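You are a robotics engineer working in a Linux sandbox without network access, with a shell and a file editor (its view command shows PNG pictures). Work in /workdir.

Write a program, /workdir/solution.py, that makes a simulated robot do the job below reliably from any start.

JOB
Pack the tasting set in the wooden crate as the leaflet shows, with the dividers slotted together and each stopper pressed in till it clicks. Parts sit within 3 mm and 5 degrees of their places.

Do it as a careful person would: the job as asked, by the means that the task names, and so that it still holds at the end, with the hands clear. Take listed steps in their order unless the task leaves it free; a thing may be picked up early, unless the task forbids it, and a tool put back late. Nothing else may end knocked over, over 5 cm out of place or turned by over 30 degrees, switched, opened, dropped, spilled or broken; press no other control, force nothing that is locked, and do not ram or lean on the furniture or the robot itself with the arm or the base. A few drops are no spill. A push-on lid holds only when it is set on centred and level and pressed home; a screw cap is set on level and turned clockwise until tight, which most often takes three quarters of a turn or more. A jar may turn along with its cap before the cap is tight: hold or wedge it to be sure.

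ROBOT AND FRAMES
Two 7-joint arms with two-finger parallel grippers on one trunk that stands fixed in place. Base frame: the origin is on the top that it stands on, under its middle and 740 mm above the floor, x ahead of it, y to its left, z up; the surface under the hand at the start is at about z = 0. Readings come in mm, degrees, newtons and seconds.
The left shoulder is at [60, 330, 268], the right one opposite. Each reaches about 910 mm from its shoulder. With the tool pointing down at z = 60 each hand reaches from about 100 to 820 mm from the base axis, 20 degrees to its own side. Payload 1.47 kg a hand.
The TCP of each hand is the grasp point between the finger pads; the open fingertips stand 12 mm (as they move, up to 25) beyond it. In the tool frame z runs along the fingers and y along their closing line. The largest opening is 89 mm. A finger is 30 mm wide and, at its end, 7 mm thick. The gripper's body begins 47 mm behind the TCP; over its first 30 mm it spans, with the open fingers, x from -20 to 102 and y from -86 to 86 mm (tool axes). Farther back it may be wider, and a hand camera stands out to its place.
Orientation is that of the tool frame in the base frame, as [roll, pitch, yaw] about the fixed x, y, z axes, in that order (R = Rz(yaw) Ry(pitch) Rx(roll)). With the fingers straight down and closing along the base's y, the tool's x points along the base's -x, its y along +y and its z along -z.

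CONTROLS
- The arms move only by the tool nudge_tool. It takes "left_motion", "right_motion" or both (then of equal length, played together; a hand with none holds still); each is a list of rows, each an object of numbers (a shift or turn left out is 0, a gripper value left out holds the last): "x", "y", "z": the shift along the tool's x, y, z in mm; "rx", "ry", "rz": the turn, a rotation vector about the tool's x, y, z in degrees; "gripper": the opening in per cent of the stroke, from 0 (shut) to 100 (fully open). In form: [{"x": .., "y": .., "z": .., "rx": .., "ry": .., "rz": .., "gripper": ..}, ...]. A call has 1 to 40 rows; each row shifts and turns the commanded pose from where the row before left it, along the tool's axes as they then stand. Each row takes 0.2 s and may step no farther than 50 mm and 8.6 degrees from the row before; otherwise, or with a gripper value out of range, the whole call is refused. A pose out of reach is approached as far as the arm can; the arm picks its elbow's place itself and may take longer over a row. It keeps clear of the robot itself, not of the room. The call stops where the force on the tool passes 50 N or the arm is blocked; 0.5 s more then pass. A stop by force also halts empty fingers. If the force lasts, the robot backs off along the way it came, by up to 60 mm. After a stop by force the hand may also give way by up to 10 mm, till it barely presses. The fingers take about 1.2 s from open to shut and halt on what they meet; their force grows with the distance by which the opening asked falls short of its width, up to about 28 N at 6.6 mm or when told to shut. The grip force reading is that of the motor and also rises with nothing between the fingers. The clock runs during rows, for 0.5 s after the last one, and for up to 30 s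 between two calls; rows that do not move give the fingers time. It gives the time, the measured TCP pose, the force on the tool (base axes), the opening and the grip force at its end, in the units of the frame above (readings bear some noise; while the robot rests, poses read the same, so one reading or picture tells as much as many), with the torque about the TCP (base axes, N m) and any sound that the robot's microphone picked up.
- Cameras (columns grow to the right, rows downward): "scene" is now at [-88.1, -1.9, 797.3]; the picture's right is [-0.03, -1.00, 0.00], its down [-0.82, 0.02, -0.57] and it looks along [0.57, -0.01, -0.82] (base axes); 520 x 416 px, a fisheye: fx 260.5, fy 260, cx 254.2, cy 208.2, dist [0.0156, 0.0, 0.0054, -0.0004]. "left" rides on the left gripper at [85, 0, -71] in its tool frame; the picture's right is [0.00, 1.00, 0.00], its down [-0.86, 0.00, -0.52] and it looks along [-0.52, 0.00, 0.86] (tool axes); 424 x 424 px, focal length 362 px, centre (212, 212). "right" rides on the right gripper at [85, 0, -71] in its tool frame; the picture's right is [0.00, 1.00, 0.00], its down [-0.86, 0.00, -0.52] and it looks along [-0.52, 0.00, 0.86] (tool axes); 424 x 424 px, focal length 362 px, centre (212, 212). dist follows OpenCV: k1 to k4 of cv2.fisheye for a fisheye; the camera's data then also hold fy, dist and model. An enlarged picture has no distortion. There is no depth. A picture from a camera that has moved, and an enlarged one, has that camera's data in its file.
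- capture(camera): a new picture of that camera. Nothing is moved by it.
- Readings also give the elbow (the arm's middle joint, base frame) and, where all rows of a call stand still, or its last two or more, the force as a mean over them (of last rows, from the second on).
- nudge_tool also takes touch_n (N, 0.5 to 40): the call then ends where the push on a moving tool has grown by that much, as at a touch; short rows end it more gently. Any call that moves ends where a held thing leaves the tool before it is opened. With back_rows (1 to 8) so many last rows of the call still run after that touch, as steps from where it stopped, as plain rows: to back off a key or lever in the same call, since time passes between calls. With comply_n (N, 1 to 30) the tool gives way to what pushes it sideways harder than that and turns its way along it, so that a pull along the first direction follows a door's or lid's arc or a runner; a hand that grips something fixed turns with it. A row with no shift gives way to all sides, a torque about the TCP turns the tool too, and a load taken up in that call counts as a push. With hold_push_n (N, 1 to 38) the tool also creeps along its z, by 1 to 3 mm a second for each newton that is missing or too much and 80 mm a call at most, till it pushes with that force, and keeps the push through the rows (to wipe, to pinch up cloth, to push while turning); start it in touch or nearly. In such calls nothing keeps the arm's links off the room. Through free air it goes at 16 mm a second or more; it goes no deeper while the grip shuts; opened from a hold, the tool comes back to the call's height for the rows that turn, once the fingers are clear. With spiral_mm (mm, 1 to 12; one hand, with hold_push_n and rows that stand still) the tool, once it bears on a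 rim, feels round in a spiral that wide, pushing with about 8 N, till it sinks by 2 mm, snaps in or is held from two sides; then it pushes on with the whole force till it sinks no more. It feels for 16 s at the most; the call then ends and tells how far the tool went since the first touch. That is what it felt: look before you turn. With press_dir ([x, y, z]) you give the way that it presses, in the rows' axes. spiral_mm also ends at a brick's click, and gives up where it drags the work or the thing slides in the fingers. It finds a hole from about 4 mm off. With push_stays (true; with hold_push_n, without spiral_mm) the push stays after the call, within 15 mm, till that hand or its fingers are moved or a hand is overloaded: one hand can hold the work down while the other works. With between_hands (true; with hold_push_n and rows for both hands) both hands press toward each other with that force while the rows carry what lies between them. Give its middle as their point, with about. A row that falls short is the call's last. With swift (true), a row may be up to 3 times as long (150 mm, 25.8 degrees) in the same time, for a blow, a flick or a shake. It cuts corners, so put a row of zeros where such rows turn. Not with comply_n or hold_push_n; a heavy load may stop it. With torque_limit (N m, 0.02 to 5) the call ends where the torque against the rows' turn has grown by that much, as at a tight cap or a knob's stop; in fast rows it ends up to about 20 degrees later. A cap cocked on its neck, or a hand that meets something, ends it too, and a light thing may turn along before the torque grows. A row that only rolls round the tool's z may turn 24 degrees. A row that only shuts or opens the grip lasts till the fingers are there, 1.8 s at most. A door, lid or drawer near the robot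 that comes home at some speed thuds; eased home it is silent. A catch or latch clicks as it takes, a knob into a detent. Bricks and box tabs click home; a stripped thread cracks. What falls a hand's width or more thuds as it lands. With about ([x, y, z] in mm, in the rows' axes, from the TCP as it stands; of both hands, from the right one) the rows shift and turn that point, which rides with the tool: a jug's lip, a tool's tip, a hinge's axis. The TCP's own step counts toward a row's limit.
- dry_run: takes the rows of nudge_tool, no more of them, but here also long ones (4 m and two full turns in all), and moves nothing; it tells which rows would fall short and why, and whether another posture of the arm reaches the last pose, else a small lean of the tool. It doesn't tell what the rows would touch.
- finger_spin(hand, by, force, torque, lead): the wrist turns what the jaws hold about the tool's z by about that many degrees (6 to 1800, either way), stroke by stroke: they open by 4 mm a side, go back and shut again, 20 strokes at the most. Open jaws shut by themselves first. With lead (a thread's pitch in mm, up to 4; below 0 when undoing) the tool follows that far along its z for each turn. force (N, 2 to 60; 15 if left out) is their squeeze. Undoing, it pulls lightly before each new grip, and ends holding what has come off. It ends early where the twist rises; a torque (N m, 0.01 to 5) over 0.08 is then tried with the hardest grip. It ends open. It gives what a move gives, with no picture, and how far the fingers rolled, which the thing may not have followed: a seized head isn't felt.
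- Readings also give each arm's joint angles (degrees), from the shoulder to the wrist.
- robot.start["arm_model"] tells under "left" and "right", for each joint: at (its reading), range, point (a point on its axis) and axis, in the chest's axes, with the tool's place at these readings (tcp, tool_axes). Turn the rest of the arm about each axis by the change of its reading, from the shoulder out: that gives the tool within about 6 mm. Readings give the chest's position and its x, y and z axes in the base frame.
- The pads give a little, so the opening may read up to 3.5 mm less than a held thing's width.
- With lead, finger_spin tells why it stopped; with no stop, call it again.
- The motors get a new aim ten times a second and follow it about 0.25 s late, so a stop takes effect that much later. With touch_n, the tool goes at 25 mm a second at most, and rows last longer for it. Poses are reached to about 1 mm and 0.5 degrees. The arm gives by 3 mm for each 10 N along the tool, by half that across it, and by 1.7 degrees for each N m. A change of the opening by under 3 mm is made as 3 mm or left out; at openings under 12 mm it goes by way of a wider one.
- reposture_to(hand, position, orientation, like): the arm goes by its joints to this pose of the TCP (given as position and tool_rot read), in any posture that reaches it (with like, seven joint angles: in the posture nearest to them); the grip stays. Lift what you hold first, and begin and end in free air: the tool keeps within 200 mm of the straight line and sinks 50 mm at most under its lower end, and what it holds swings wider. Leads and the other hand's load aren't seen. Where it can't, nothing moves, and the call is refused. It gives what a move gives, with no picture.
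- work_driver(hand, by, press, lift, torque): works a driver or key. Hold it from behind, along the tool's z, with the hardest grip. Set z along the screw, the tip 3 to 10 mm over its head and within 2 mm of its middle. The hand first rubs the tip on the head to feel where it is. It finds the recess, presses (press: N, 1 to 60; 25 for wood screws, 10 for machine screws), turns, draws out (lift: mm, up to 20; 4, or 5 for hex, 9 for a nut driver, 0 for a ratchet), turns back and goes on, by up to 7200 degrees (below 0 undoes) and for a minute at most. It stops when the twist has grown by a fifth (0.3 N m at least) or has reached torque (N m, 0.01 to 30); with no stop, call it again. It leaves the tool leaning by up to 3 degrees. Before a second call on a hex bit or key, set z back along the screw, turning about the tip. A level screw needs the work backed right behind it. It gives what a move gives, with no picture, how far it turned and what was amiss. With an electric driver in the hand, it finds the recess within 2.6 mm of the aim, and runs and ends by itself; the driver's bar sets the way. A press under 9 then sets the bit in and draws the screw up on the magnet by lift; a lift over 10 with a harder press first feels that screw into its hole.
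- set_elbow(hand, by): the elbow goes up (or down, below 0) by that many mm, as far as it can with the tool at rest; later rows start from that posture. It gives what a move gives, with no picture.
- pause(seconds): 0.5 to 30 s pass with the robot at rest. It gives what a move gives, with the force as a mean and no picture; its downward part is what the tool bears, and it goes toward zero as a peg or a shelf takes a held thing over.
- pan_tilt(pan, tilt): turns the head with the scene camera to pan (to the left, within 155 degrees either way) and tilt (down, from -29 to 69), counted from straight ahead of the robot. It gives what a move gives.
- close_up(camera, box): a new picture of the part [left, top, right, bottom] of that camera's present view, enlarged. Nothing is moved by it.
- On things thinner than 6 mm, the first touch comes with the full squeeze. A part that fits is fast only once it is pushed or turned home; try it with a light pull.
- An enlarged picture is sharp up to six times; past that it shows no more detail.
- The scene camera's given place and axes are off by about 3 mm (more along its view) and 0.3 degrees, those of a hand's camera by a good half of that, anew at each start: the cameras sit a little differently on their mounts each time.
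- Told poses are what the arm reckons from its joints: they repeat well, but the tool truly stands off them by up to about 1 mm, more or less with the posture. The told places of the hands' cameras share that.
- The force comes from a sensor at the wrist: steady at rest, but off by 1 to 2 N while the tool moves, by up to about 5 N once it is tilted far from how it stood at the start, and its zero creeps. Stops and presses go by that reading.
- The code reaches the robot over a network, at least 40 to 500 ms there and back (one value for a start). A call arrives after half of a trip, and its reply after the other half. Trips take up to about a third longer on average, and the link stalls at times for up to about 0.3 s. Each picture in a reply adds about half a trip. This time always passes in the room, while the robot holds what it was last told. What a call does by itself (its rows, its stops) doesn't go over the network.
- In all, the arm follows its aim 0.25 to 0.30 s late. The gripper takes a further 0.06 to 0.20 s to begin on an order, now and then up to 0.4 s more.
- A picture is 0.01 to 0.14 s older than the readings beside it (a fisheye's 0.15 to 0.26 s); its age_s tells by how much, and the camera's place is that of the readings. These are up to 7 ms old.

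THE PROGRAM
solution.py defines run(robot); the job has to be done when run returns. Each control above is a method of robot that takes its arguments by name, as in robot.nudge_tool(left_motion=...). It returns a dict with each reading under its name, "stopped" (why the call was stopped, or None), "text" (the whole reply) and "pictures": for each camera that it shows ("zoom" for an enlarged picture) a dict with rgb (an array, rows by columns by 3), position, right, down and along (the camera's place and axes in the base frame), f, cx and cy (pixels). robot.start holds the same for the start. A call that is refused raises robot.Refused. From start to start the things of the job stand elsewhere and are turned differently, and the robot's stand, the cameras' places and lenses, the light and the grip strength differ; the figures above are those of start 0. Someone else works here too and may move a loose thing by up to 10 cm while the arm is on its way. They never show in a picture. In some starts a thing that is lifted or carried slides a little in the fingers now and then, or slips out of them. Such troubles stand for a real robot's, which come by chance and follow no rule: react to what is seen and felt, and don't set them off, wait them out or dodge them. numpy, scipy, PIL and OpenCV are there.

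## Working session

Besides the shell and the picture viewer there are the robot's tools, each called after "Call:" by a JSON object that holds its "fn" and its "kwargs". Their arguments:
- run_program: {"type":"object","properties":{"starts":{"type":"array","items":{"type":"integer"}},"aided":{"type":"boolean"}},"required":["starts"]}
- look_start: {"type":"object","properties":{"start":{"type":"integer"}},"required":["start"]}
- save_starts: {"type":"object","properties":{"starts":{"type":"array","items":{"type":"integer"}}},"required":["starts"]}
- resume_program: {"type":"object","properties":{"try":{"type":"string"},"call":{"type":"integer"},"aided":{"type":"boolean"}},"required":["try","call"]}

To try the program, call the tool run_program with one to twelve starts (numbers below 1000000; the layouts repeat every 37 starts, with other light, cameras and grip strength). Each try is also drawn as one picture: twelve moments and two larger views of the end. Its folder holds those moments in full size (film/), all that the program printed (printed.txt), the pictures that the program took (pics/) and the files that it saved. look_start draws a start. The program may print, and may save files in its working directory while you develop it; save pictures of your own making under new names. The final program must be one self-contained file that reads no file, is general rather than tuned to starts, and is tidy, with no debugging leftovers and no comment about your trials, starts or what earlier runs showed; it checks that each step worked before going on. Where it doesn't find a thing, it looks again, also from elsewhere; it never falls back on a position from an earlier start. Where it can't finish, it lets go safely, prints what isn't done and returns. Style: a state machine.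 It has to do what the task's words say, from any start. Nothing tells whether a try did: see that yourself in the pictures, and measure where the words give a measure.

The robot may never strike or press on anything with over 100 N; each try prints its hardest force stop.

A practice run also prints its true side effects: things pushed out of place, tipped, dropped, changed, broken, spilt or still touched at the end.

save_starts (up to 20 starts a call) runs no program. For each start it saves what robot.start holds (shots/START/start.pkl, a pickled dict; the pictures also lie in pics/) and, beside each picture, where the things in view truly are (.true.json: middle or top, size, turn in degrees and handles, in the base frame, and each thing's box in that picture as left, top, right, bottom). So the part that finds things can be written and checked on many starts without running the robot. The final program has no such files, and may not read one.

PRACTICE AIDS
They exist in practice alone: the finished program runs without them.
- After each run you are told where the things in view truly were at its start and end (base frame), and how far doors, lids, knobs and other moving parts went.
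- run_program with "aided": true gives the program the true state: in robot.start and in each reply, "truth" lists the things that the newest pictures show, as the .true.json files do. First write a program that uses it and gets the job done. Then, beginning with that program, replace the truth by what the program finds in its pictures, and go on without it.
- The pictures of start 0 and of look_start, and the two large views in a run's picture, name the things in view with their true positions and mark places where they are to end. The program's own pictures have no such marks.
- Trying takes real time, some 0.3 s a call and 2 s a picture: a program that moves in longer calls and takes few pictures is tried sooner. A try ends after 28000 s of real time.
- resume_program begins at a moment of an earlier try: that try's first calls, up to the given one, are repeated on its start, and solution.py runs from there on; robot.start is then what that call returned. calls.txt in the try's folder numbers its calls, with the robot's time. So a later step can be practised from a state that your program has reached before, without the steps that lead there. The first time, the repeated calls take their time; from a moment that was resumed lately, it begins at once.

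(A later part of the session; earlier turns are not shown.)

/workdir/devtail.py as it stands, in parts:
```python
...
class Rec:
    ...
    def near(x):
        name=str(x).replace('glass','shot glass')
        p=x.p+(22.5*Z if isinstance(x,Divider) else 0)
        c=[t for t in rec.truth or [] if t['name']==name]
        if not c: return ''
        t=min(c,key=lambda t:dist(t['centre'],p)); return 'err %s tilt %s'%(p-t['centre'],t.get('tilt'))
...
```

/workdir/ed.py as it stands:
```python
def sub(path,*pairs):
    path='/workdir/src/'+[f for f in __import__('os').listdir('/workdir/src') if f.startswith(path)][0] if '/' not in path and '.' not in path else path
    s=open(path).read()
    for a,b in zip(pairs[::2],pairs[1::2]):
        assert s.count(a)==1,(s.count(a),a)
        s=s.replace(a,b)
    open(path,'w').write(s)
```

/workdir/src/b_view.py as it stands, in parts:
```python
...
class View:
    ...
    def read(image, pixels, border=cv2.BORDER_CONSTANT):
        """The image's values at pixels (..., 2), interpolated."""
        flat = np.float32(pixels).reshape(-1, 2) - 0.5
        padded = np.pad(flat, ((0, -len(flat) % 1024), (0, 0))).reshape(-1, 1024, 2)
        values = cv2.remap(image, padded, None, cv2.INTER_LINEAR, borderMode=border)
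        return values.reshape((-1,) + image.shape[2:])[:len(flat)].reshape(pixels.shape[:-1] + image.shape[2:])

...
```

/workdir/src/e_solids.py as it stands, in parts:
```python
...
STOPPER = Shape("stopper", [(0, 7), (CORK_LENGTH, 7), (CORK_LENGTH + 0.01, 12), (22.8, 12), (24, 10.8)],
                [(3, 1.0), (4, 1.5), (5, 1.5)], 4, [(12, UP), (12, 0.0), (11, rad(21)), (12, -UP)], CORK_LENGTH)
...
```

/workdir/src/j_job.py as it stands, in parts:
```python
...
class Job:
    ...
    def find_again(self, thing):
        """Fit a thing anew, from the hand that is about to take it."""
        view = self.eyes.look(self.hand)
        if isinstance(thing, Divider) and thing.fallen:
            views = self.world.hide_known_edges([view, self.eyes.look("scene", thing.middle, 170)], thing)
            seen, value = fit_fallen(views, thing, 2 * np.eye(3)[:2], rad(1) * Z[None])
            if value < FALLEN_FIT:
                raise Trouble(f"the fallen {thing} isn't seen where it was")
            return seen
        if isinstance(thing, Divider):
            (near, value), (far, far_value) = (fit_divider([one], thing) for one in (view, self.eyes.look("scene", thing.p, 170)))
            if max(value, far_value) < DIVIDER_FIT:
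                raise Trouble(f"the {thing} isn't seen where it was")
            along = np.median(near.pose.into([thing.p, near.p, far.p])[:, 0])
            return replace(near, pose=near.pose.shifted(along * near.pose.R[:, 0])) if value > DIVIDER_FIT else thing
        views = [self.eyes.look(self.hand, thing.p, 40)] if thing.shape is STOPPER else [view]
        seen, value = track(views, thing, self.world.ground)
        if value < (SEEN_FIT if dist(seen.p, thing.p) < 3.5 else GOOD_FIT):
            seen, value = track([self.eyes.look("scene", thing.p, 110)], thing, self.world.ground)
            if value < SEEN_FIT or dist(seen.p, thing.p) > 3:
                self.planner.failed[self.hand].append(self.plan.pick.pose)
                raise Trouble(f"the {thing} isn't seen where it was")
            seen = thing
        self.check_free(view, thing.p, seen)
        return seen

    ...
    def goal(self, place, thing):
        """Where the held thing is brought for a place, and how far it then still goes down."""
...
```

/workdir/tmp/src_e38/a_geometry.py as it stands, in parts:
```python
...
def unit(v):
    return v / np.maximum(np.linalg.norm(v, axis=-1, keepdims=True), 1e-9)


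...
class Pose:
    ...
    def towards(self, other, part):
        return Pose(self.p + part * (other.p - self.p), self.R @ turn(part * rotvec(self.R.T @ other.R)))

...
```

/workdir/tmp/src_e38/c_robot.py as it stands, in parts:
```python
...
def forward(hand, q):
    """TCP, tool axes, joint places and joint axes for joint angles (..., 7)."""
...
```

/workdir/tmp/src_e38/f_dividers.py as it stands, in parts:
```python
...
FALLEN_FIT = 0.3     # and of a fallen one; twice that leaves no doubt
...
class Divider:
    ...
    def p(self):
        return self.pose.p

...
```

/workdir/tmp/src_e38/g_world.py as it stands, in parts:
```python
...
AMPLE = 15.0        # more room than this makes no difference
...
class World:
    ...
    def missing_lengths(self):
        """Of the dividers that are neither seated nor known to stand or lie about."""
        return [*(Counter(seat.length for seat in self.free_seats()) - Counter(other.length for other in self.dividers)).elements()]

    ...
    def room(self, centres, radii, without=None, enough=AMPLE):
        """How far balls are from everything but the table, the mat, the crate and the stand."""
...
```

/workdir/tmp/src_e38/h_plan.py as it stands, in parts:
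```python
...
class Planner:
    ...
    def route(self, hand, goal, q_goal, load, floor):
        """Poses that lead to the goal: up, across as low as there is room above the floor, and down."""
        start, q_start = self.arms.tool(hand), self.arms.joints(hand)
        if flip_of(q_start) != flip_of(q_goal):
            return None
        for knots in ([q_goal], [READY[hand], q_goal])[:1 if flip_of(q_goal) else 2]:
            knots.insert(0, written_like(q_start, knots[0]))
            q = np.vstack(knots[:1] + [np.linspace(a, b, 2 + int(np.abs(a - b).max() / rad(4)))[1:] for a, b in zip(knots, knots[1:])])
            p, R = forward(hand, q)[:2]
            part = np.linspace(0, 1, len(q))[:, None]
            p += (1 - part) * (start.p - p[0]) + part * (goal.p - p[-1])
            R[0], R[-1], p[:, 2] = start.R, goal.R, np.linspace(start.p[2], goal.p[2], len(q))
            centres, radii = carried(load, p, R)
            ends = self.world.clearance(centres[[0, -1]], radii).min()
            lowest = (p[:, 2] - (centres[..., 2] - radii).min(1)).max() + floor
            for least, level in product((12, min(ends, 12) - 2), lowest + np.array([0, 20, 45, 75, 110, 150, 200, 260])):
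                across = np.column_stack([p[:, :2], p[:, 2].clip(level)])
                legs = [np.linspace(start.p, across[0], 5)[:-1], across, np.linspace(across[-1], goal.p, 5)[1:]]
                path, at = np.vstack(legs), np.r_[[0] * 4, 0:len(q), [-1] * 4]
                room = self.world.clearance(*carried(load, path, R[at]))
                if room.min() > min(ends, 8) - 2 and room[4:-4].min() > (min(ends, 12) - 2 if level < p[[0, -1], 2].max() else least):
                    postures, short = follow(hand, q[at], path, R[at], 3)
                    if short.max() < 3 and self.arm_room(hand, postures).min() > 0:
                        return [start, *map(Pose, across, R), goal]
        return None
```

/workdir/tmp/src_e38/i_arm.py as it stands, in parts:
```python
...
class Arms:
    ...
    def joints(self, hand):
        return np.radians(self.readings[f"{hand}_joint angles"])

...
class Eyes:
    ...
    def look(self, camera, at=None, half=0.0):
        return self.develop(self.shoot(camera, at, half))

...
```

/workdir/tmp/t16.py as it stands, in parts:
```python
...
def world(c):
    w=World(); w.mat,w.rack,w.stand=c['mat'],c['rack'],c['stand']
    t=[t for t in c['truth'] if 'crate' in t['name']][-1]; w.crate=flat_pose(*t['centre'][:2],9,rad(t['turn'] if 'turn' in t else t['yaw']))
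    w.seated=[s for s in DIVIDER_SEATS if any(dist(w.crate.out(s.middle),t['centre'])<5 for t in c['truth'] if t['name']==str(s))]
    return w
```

View /workdir/runs/045_start235/film.png

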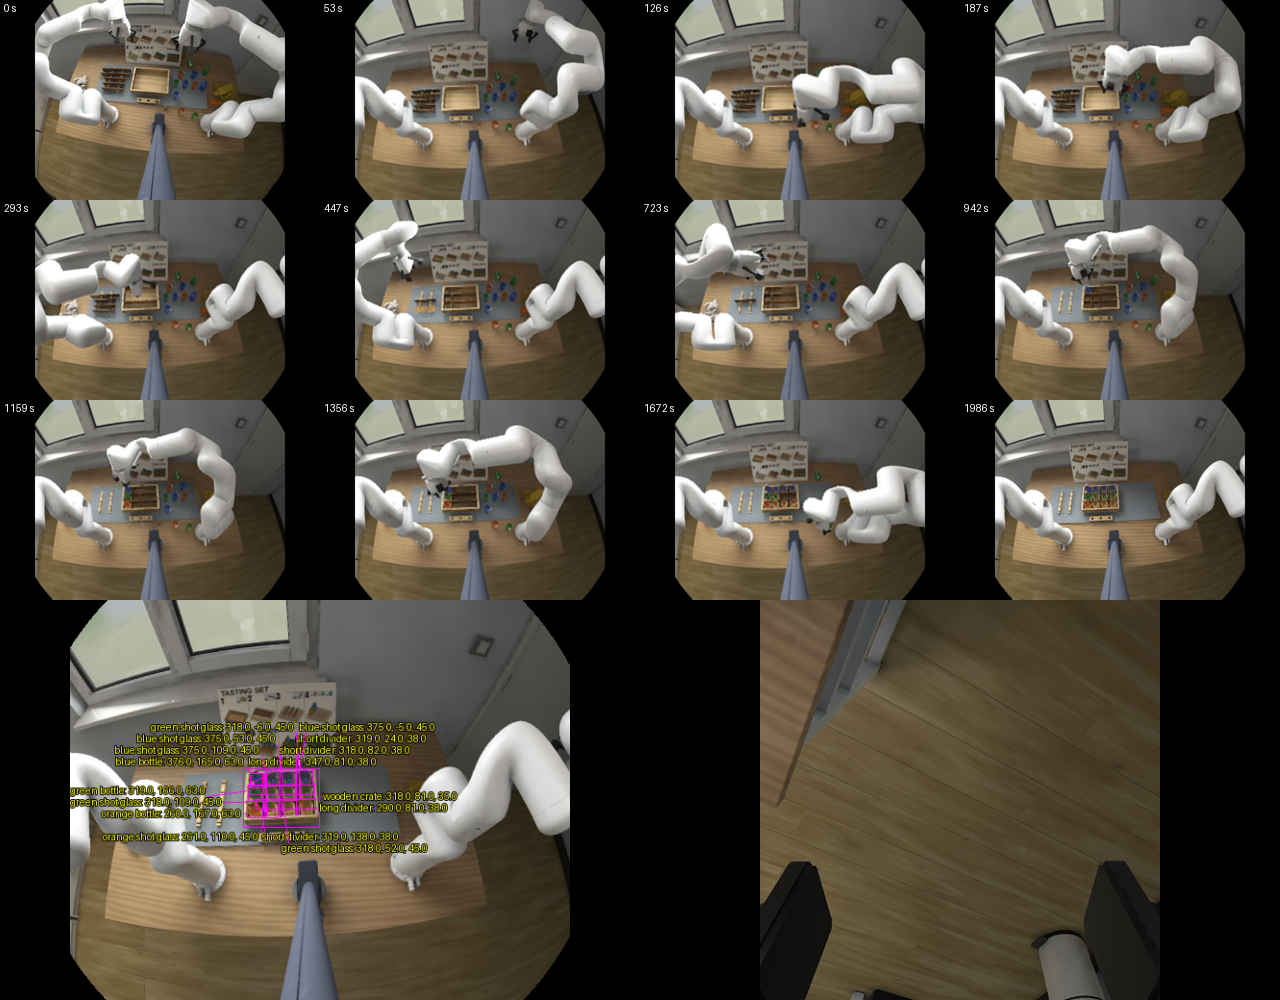

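```bash
cd /workdir; cp -r src tmp/src_e39; cat > tmp/wrap.py <<'EOF'
import glob,io,tokenize,ast,sys
W=120
def once(text):
    lines=text.split('\n'); toks=list(tokenize.generate_tokens(io.StringIO(text).readline))
    stack=[]; cands={}; comments={}; prev=None
    for t in toks:
        r,c=t.start
        if t.type==tokenize.COMMENT: comments[r]=(c,len(stack))
        if t.type==tokenize.OP and t.string in ')]}': stack.pop()
        elif stack and prev and prev.end[0]==r and t.type not in (tokenize.NL,tokenize.COMMENT):
            kind=None
            if t.string=='for' and t.type==tokenize.NAME: kind=0
            elif prev.string==',' and not stack[-1][2]: kind=1
            elif t.string in ('if','and','or') and t.type==tokenize.NAME: kind=1
            elif t.string in '+-' and t.type==tokenize.OP and lines[r-1][c+1]==' ': kind=2
            if kind is not None: cands.setdefault(r,[]).append((len(stack),kind,c,stack[-1][1]+1,stack[-1][0]))
        if stack and t.string in('for','lambda'): stack[-1][2]=True
        if stack and t.string in('in',':'): stack[-1][2]=False
        if t.type==tokenize.OP and t.string in '([{': stack.append([r,c,False])
        prev=t
    left=[]
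    for r in range(len(lines),0,-1):
        l=lines[r-1]
        if len(l)<=W: continue
        ind=len(l)-len(l.lstrip())
        if r in comments and len(l[:comments[r][0]].rstrip())<=W: left.append(l); continue
        ok=[(d+0.3*k+ (1.5 if col>70 else 0)+(3 if len(l)-c<12 else 0)+abs(c-0.62*len(l))/200,c,col) for d,k,c,col,_ in cands.get(r,[]) if len(l[:c].rstrip())<=W and col+len(l)-c<=W and c-col>8]
        if not ok: left.append(l); continue
        _,c,col=min(ok)
        if col>62: left.append(l); continue
        lines[r-1:r]=[l[:c].rstrip(),' '*col+l[c:]]
    return '\n'.join(lines),left[::-1]
for f in sorted(glob.glob('src/*.py')):
    a=open(f).read(); b,left=once(a); assert ast.dump(ast.parse(a))==ast.dump(ast.parse(b)); open(f,'w').write(b)
    for l in left: print(f[4],l)
EOF
python3 tmp/wrap.py; diff -r tmp/src_e39 src | grep '^>' | wc -l
```

```text
e         side = unit(np.cross(Z, self.axis)) if abs(self.axis[2]) < 0.9 else unit(reference - (reference @ self.axis) * self.axis)
e         return h[..., None] * axes[:, None] + radial[..., None] * (cos[..., None] * near[:, None] + sin[..., None] * side[:, None])
e             for start in np.roll(starts, -score(starts).argmax(), axis=0)[::8]:      # the best one, and the other way round
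e         """Solids of one colour, at most one for each of the shapes; which is which is decided for all of them together."""
e             return 0.13 + solid.fit / 2 if solid.shape is GLASS else solid.fit      # a glass's outline fits a bottle too
f     """Those of the dividers of these lengths that stand in the rack. A long one also fits as a short one, so it gets a lead."""
f     """The best pose of a divider that has fallen near there: many are drawn, and the best unlike ones are bred ever finer."""
f         misfit = np.abs(solid_distance(placed(body, p, R)[0]).min(1) - DIVIDER_THICKNESS / 2)       # in its support, or above it
h # Where the pads may hold a solid: the height over its foot, the place on the pad (across, and back from the tip), a cost.
h MOST_LEVER = {GLASS: 27.0, BOTTLE: 12.0, STOPPER: 12.0}     # held farther beside its middle, it may swing in the fingers
h     """The hands that may take a thing, also with a flipped wrist near their shoulders: a cost, the hand, and its flip."""
h         """The room of an arm in these postures; the robot gives the shoulders a wide berth, the other arm's most of all."""
h         cost = 0.3 * (20 - margin).clip(0) + 0.3 * (AMPLE - room) + 20 * stretch + 0.7 * np.abs(q - self.arms.joints(hand)).max(-1)
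h         """Stations in the air at which a held divider is given and taken, with both hands leaning alike and long ways out; or None."""
h         """The best way to take a fallen divider anyhow, so that the other hand can take it over and bring it to its goal."""
h             tips = divider.middle + end * divider.length / 2 * divider.pose.R[:, 0] - behind * way + aside * np.cross(Z, way)
h                 if room.min() > min(ends, 8) - 2 and room[4:-4].min() > (min(ends, 12) - 2 if level < p[[0, -1], 2].max() else least):
i                                                     orientation=Rotation.from_matrix(R).as_euler("xyz", degrees=True).tolist())
j         """Leave a pose from which no route leads on: as far up as it goes, if need be aslant and with the tool turned."""
j         """Go to a station's backed-off pose; tells whether the arm got there and can go on in. If not, it starts afresh."""
j         """Fit the crate anew; tells whether it is where it was. If it seems not to be, the arm makes way for a clear look."""
j                 doubtful += [solid for solid in world.loose for other in doubtful      # and what they may be mixed up with
j         """Look for a divider that has left the rack: where one was last lost or seen, and from the rack to the crate."""
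j         for pose in [stray.pose for stray in self.strays[:-4:-1]] + [world.rack.towards(world.crate, part) for part in (0, 0.5, 1)]:
j         if value < max(FALLEN_FIT, (1.75 - 0.25 * self.tries["search"]) * FALLEN_FIT):     # a doubtful one only after more looks
j         """Take the first of these things that can be brought to its place, or nearer to it; else clear the way to one."""
j         return self.seat_divider if isinstance(thing, Divider) else self.seat_stopper if thing.shape is STOPPER else self.seat_solid
j         return self.find_rack if world.missing_lengths() or any(other.fallen for other in world.dividers) else self.choose
162
```

```bash
cd /workdir; cat > tmp/e40.py <<'EOF'
from ed import sub
sub('e','''        side = unit(np.cross(Z, self.axis)) if abs(self.axis[2]) < 0.9 else unit(reference - (reference @ self.axis) * self.axis)
''','''        upright = abs(self.axis[2]) >= 0.9
        side = unit(reference - (reference @ self.axis) * self.axis if upright else np.cross(Z, self.axis))
''','''        return h[..., None] * axes[:, None] + radial[..., None] * (cos[..., None] * near[:, None] + sin[..., None] * side[:, None])
''','''        outward = cos[..., None] * near[:, None] + sin[..., None] * side[:, None]
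        return h[..., None] * axes[:, None] + radial[..., None] * outward
''','[::8]:      # the best one, and the other way round','[::8]:      # the best one, and its reverse',
'"""Solids of one colour, at most one for each of the shapes; which is which is decided for all of them together."""',
'"""Solids of one colour, at most one for each of the shapes; which is which is decided for all together."""',
"else solid.fit      # a glass's outline fits a bottle too","else solid.fit      # its outline fits a bottle too")
sub('f','"""Those of the dividers of these lengths that stand in the rack. A long one also fits as a short one, so it gets a lead."""',
'"""The dividers of these lengths that stand in the rack. A long one also fits as a short one, so it gets a lead."""',
'"""The best pose of a divider that has fallen near there: many are drawn, and the best unlike ones are bred ever finer."""',
'"""The best pose of a divider that has fallen near there: many are drawn, and the best unlike ones are refined."""',
"DIVIDER_THICKNESS / 2)       # in its support, or above it","DIVIDER_THICKNESS / 2)     # sunk in, or afloat")
sub('h',"# Where the pads may hold a solid: the height over its foot, the place on the pad (across, and back from the tip), a cost.",
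"# Where the pads may hold a solid: the height over its foot, the place on the pad (across, back from the tip), a cost.",
"# held farther beside its middle, it may swing in the fingers","# held farther from its middle, it may swing",
'"""The hands that may take a thing, also with a flipped wrist near their shoulders: a cost, the hand, and its flip."""',
'"""The hands that may take a thing, near their shoulders also with a flipped wrist: a cost, the hand, its flip."""',
'''"""The room of an arm in these postures; the robot gives the shoulders a wide berth, the other arm's most of all."""''',
'''"""The room of an arm in these postures; the robot gives the shoulders a wide berth, the other one most."""''',
'''        cost = 0.3 * (20 - margin).clip(0) + 0.3 * (AMPLE - room) + 20 * stretch + 0.7 * np.abs(q - self.arms.joints(hand)).max(-1)
''','''        swing = np.abs(q - self.arms.joints(hand)).max(-1)
        cost = 0.3 * (20 - margin).clip(0) + 0.3 * (AMPLE - room) + 20 * stretch + 0.7 * swing
''',
'"""Stations in the air at which a held divider is given and taken, with both hands leaning alike and long ways out; or None."""',
'"""Stations in the air, if any, at which a held divider is given and taken, with both hands leaning alike."""',
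'"""The best way to take a fallen divider anyhow, so that the other hand can take it over and bring it to its goal."""',
'"""The best way to take a fallen divider anyhow, so that the other hand can take it over and seat it."""',
'''            tips = divider.middle + end * divider.length / 2 * divider.pose.R[:, 0] - behind * way + aside * np.cross(Z, way)
''','''            edge = divider.middle + end * divider.length / 2 * divider.pose.R[:, 0]
            tips = edge - behind * way + aside * np.cross(Z, way)
''',
'''                if room.min() > min(ends, 8) - 2 and room[4:-4].min() > (min(ends, 12) - 2 if level < p[[0, -1], 2].max() else least):
''','''                needed = min(ends, 12) - 2 if level < p[[0, -1], 2].max() else least
                if room.min() > min(ends, 8) - 2 and room[4:-4].min() > needed:
''')
sub('i','''        p, R = forward(hand, q)[:2]
        try:
            self.readings = self.robot.reposture_to(hand=hand, position=p.tolist(), like=np.degrees(q).tolist(),
                                                    orientation=Rotation.from_matrix(R).as_euler("xyz", degrees=True).tolist())
''','''        p, R = forward(hand, q)[:2]
        angles = Rotation.from_matrix(R).as_euler("xyz", degrees=True)
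        try:
            self.readings = self.robot.reposture_to(hand=hand, position=p.tolist(), orientation=angles.tolist(),
                                                    like=np.degrees(q).tolist())
''')
sub('j','"""Leave a pose from which no route leads on: as far up as it goes, if need be aslant and with the tool turned."""',
'"""Leave a pose from which no route leads on: upward, if need be aslant and with the tool turned."""',
'''"""Go to a station's backed-off pose; tells whether the arm got there and can go on in. If not, it starts afresh."""''',
'''"""Go to a station's backed-off pose; tells whether the arm got there and can go on in. If not, it parks."""''',
'"""Fit the crate anew; tells whether it is where it was. If it seems not to be, the arm makes way for a clear look."""',
'"""Fit the crate anew; tells whether it is where it was. If it seems not, the arm makes way for a look."""',
'''for other in doubtful      # and what they may be mixed up with''','''for other in doubtful      # and their look-alikes''',
'"""Look for a divider that has left the rack: where one was last lost or seen, and from the rack to the crate."""',
'"""Look for a divider that has left the rack: where one was last lost or seen, and from rack to crate."""',
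'''        for pose in [stray.pose for stray in self.strays[:-4:-1]] + [world.rack.towards(world.crate, part) for part in (0, 0.5, 1)]:
''','''        carry_way = [world.rack.towards(world.crate, part) for part in (0, 0.5, 1)]
        for pose in [stray.pose for stray in self.strays[:-4:-1]] + carry_way:
''',
'''        if value < max(FALLEN_FIT, (1.75 - 0.25 * self.tries["search"]) * FALLEN_FIT):     # a doubtful one only after more looks
''','''        if value < max(1, 1.75 - 0.25 * self.tries["search"]) * FALLEN_FIT:     # a doubtful one only after more looks
''',
'"""Take the first of these things that can be brought to its place, or nearer to it; else clear the way to one."""',
'"""Take the first of these things that can be brought to its place, or nearer; else clear the way to one."""',
'''        return self.seat_divider if isinstance(thing, Divider) else self.seat_stopper if thing.shape is STOPPER else self.seat_solid
''','''        if isinstance(thing, Divider):
            return self.seat_divider
        return self.seat_stopper if thing.shape is STOPPER else self.seat_solid
''',
'''        return self.find_rack if world.missing_lengths() or any(other.fallen for other in world.dividers) else self.choose
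''','''        astray = world.missing_lengths() or any(other.fallen for other in world.dividers)
        return self.find_rack if astray else self.choose
''')
EOF
PYTHONPATH=. python3 tmp/e40.py; awk 'length>120{print FILENAME": "$0}' src/*.py; diff -r tmp/src_e39 src | grep '^>' | cut -c3- | awk 'NR%1==0' | sed -n 1,200p | grep -v '"""' | cut -c1-125 | head -175
```

```text
TINTS = {"orange": (-0.15, 1.0, 0.0), "green": (-0.15, -0.9, -0.3),
         "blue": (-0.15, -0.5, 0.7), "brown": (-0.5, 0.6, 0.3)}
            speckle = cv2.GaussianBlur(np.abs(log_colour(self.rgb, 0.5) - log_colour(self.rgb, 1.6))[..., 0],
                                       (0, 0), 1.5)
    seed = np.radians([80 * flip, -25, -80 * flip, 140, 150 * flip, -45, 15 * flip]
                      if flip else [0, -25, 0, 125, 0, 80, 180])
    forms = [np.r_[wrap(q[0] + q[2]) - roll, lift, roll, q[3:]]
             for lift, roll in ((q[1], q[2]), (-q[1], wrap(q[2] + math.pi)))]
            return bright_steps([view], edges, rows[:, :3], about_z(rows[:, 3]),
                                mm) - 3e-4 * (rows[:, 2] - MAT_TOP) ** 2
        upright = abs(self.axis[2]) >= 0.9
        side = unit(reference - (reference @ self.axis) * self.axis if upright else np.cross(Z, self.axis))
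        return np.column_stack([np.cross(side, self.axis), side,
                                self.axis]) @ about_z(np.radians(np.arange(0, 360, 15)))
        outward = cos[..., None] * near[:, None] + sin[..., None] * side[:, None]
        return h[..., None] * axes[:, None] + radial[..., None] * outward
            steep = weight * r * 0.26 * ramp(height / np.hypot(away, height),
                                             *((0.35, 0.7) if whole_rim else (0.75, 0.95)))
                parts.append((place(np.array(h), np.array(r - shape.rim), cos, sin),
                              -outward, 0.6 * steep * np.ones_like(cos)))
        total = total + (lengths * (plain * strength(step)
                                    + (1 - plain) * soft(step @ TINTS[solid.colour], 0.15))).sum(1)
    return seen.sum() / max(areas.sum(),
                            1e-6), (seen * view.read(view.mask(solid.colour), pixels)).sum() / max(seen.sum(), 1e-6)
            return edge_score(views, solid, *poses(rows), mm, floor, 0.85
                              if mm < 1.6 else 0.5) - 0.004 * (rows ** 2).sum(1)
        row, _ = maximise(score, row, np.full(len(row), 0.4 ** k), 4 + len(row) // 2,
                          (20 if k else samples) + 8 * len(row))
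        grid = np.stack(np.meshgrid(np.arange(low[0], high[0], step), np.arange(low[1], high[1], step), [0.0]),
                        -1)[:, :, 0]
        found = [(area_score(views, images, shape, hint.p[None], hint.axis[None], self.ground)[0], hint)
                 for hint in self.hints
            for start in np.roll(starts, -score(starts).argmax(), axis=0)[::8]:      # the best one, and its reverse
        return [option for option in found
                if all(other.distance(option[1].p[None])[0] > 0.5 * shape.radius for other in self.known)]
                    fits.append((solid.fit + area / top
                                 - 0.15 * (solid.shape is GLASS and solid.axis[2] < -0.5), solid))
            return 0.13 + solid.fit / 2 if solid.shape is GLASS else solid.fit      # its outline fits a bottle too
        choices = ([fits[shape] for fits, shape in zip(places, order) if shape in fits]
                   for order in permutations(shapes))
    along, across, _ = grid_search(lambda rows: divider_score(views, length,
                                                              rack.out(rows), np.tile(rack.R, (len(rows), 1, 1)), 3),
    gains = np.array([[fit[length][1] + 0.06 * (length == LONG) - DIVIDER_FIT for length in lengths]
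                      for fit in fits]).clip(0)
    return bright_steps([view], top_edges(divider.length, 6), p,
                        np.tile(divider.pose.R, (len(p), 1, 1)), 1.5).max() > 0.3
            np.vstack([line((x + side * SLOT_WIDTH / 2, 0, 3 * up),
                            (x + side * SLOT_WIDTH / 2, 0, 15 * up), -side * X, 4)
            np.array([(x, 0, z * up) for x in np.linspace(10 - a, a - 10, round(length / spacing / 1.5))
                      for z in (-15, -5, 14)
        colour, grey, seen = (view.read(image, pixels)
                              for image in (view.colour(min(blur, 1.6)), view.greyness(blur), view.free))
        row, value = maximise(lambda rows: fallen_score(views, divider.length, *poses(rows), mm)
                              - 0.003 * (rows ** 2).sum(1),
    rows = np.column_stack([near.middle[:2]
                            + rng.normal(0, rng.choice([35, 80], (count, 1)), (count, 2)).clip(-160, 160),
                            rng.normal(0, rng.choice([0.08, 0.3], count)),
                            rng.normal(near.pose.yaw, rng.choice([0.15, 0.9], count))])
        misfit = np.abs(solid_distance(placed(body, p, R)[0]).min(1) - DIVIDER_THICKNESS / 2)     # sunk in, or afloat
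                           R.T * [[4], [2], [2]], R.T * [[rad(6)], [rad(1)], [rad(1)]])
                for p, R in zip(*row_poses(best))),
    return np.vstack([CRATE_EDGES]
                     + [np.hstack(placed(top_edges(seat.length, 7), seat.pose.p, seat.pose.R)) for seat in seats])
    grid = np.stack(np.meshgrid(np.arange(0, 700, 6.0), np.arange(-760, -150, 6.0), np.arange(3, 64, 6.0)),
                    -1).reshape(-1, 3)
        wanted = Counter([(place.shape, place.colour)
                          for place in BOTTLE_PLACES + GLASS_PLACES if place not in self.packed]
        return [*(Counter(seat.length for seat in self.free_seats())
                  - Counter(other.length for other in self.dividers)).elements()]
        hulls = [*map(self.crate.out, rim + grid)] + [other.skin(4.0 * other.fallen)
                                                      for other in self.dividers if other is not but]
        return np.select([in_hole & upright, on(self.stand, STAND_HALF),
                          on(self.crate, CRATE_INSIDE), on(self.mat, MAT_HALF)],
                         [MAT_TOP + STAND_HEIGHT - CORK_LENGTH + 1, MAT_TOP + STAND_HEIGHT,
                          FLOOR if upright else RIM - 1, MAT_TOP], 0.0)
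            crate[inside] = np.minimum.reduce([np.maximum(crate[inside], -hollow)]
                                              + [seat.distance(local) for seat in self.seated])
        return np.minimum.reduce([points[..., 2], block_distance(self.mat, MAT_HALF, MAT_TOP, points),
                                  self.wood_distance(points)])
        return np.minimum.reduce([self.firm_distance(points), self.rack_distance(points)]
                                 + [other.distance(points) for other in self.dividers])
            + [post_distance(*shoulder(hand)[:2], *size, centres) for hand in SIDE
               for size in ((68, 18), (64, 330))]) - radii
                near = np.linalg.norm(points - thing.p,
                                      axis=-1) - sizes < enough + (125 if isinstance(thing, Divider) else 55)
            near = box_distance(points - (self.cloth.mins + self.cloth.maxes) / 2,
                                (self.cloth.maxes - self.cloth.mins) / 2) - sizes < enough
# Where the pads may hold a solid: the height over its foot, the place on the pad (across, back from the tip), a cost.
         STOPPER: [(18.5, x, 4, abs(x) / 3) for x in (0, 4, -4, 8, -8)]
         + [(21, 0, 4, 6), (16.5, 12, 2.5, 7), (16.5, -12, 2.5, 7)]}
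MOST_LEVER = {GLASS: 27.0, BOTTLE: 12.0, STOPPER: 12.0}     # held farther from its middle, it may swing
            if (solid.distance(hand[:, :3])
                - 1.3 * hand[:, 3]).min() > -0.6 and width < 2 * shape.radius_at(height) + 4:
                grasps.append(Grasp(solid, width, 2 * shape.radius + 8,
                                    cost + 0.12 * abs(height * axis[0]), abs(height)))
    return Grasp(Divider(length, Pose((tip_reach(DIVIDER_THICKNESS) + DIVIDER_HEIGHT - 21) * Z, FINGERS_DOWN)),
                 DIVIDER_THICKNESS, 22.0)
            grasps += [replace(grasp, cost=12 * slant + 0.05 * aside)
                       for grasp in grasps_at(divider, tips, np.cross(z, along), z, width, width + 10)]
    return plain + [(extra + FLIP_COST, hand, 1)
                    for extra, hand, _ in plain if dist(thing.p[:2], shoulder(hand)[:2]) < 300]
        apart = [(post_distance(x, side, radius, 620, centres) - radii).min(-1)
                 for side, radius, (centres, radii) in parts]
        swing = np.abs(q - self.arms.joints(hand)).max(-1)
        cost = 0.3 * (20 - margin).clip(0) + 0.3 * (AMPLE - room) + 20 * stretch + 0.7 * swing
        options = [(i, Z, 0.0) for i in order] + [(i, -R[i, :, 2], 2.0)
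                                                  for i in order if slanted and 0.2 < lean[i] < 1.1]
            room = np.minimum.reduce([room, self.world.clearance(*carried(opened, p + back * way, R), without),
                                      4 * own.min(1) - 3])
        cost = np.where((room > least) & (short < 1) & (flip_of(q) == flip),
                        cost[order] + extra + 1.2 * (8 - room).clip(0), np.inf)
            options = [(grasp.cost + LEAN_COST * sum((math.acos(-grasp.thing.axis[2]) - end.tilt) ** 2
                                                     for end in (thing, goals[0])),
                room = world.clearance(*carried(hand_balls(grasp.opening), pick.pose.p + ways, R[:, None]),
                                       solid).min(1)
                put = Station(replace(solid, p=solid.p + shifts[i]),
                              pick.pose.shifted(shifts[i]), pick.way, q[i], cost[i])
                stations.append([Station(Divider(grasp.thing.length, Pose(p[i], R[i])),
                                         Pose(at[i], axes[i]), ways[i], q[i], cost)
                plans += [Plan(hand, replace(grasp, cost=grasp.cost + extra), pick, put, handed=True)
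                          for grasp in spare_grasps(divider)
            edge = divider.middle + end * divider.length / 2 * divider.pose.R[:, 0]
            tips = edge - behind * way + aside * np.cross(Z, way)
            pushed, shifts = divider.moved(Pose(length * way,
                                                np.eye(3))), np.linspace(0.2, 1, 5)[:, None] * (length + 4) * way
                if pick and world.clearance(*carried(hand_balls(0), pick.pose.p + shifts, pick.pose.R),
                                            divider).min() > 1:
                    put = Station(pushed, pick.pose.shifted(shifts[-1]), Z,
                                  pick.q, extra + 0.2 * length + 0.3 * abs(aside))
                + [(42 + drop,
                    [replace(solid, p=spot + (height + drop) * Z, axis=axis) for spot in spots[:3] for axis in axes])
            cost += np.where(apart < rad(30), np.inf,
                             12 * (rad(110) - apart).clip(0) * any(pose is other for other in taken))
            q = np.vstack(knots[:1] + [np.linspace(a, b, 2 + int(np.abs(a - b).max() / rad(4)))[1:]
                                       for a, b in zip(knots, knots[1:])])
            for least, level in product((12, min(ends, 12) - 2),
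                                        lowest + np.array([0, 20, 45, 75, 110, 150, 200, 260])):
                needed = min(ends, 12) - 2 if level < p[[0, -1], 2].max() else least
                if room.min() > min(ends, 8) - 2 and room[4:-4].min() > needed:
            self.readings = self.robot.nudge_tool(**{f"{hand}_motion": rows[first:first + 40]},
                                                  **({"touch_n": touch} if touch else {}))
        picks = np.unique(np.r_[0, 1, np.linspace(0, len(poses) - 1, 36).astype(int),
                                len(poses) - 2].clip(0, len(poses) - 1))
        angles = Rotation.from_matrix(R).as_euler("xyz", degrees=True)
            self.readings = self.robot.reposture_to(hand=hand, position=p.tolist(), orientation=angles.tolist(),
                                                    like=np.degrees(q).tolist())
            picture = self.robot.close_up(camera=camera, box=[*map(float, centre - reach),
                                                              *map(float, centre + reach)])["pictures"]["zoom"]
        return Shot(camera, picture, *({hand: read(hand) for hand in SIDE}
                                       for read in (self.arms.joints, self.arms.tool, self.arms.gap)))
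            path = self.planner.route(hand, pose, q, load, floor
                                      or self.world.skyline()) or self.planner.route(hand, pose, q, load, RIM + 8)
            high = Pose(shoulder(hand) + reach * outward,
                        tool_down(near.yaw + rad(twist))).at_height(SWING_HEIGHT + rise)
            room = [self.world.clearance(*carried(load, pose.p, pose.R))
                    for pose in map(tool.towards, [goal] * 8, np.linspace(0, 1, 8))]
        self.world.other_arm = np.vstack([limb_balls(hand, arms.joints(hand), arms.gap(hand)),
                                          *load]) + [0, 0, 0, BERTH]
            (near, value), (far, far_value) = (fit_divider([one], thing)
                                               for one in (view, self.eyes.look("scene", thing.p, 170)))
            doubtful = [solid for solid in world.loose if solid not in sure
                        and (solid.shape is STOPPER or solid.fit < GOOD_FIT)
                doubtful += [solid for solid in world.loose for other in doubtful      # and their look-alikes
        views += self.eyes.calibrate(self.shots_from([camera_pose(x, y - 125, 275, 90, 62),
                                                      camera_pose(x - 110, y, 300, 10, 66)]))
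        carry_way = [world.rack.towards(world.crate, part) for part in (0, 0.5, 1)]
        for pose in [stray.pose for stray in self.strays[:-4:-1]] + carry_way:
        if value < max(1, 1.75 - 0.25 * self.tries["search"]) * FALLEN_FIT:     # a doubtful one only after more looks
            options = [(divider, seat) for divider in world.dividers
                       for seat in seats if divider.length == seat.length == seats[0].length]
                                             sum(dist(option[0].p, other.p) < 1.3 * RACK_PITCH
                                                 for other in world.dividers),
                                             *(dist(p, shoulder("left"))
                                               for p in (option[0].p, world.crate.out(option[1].p)))))
                       for place in [place for place in world.places_for(solid)
```

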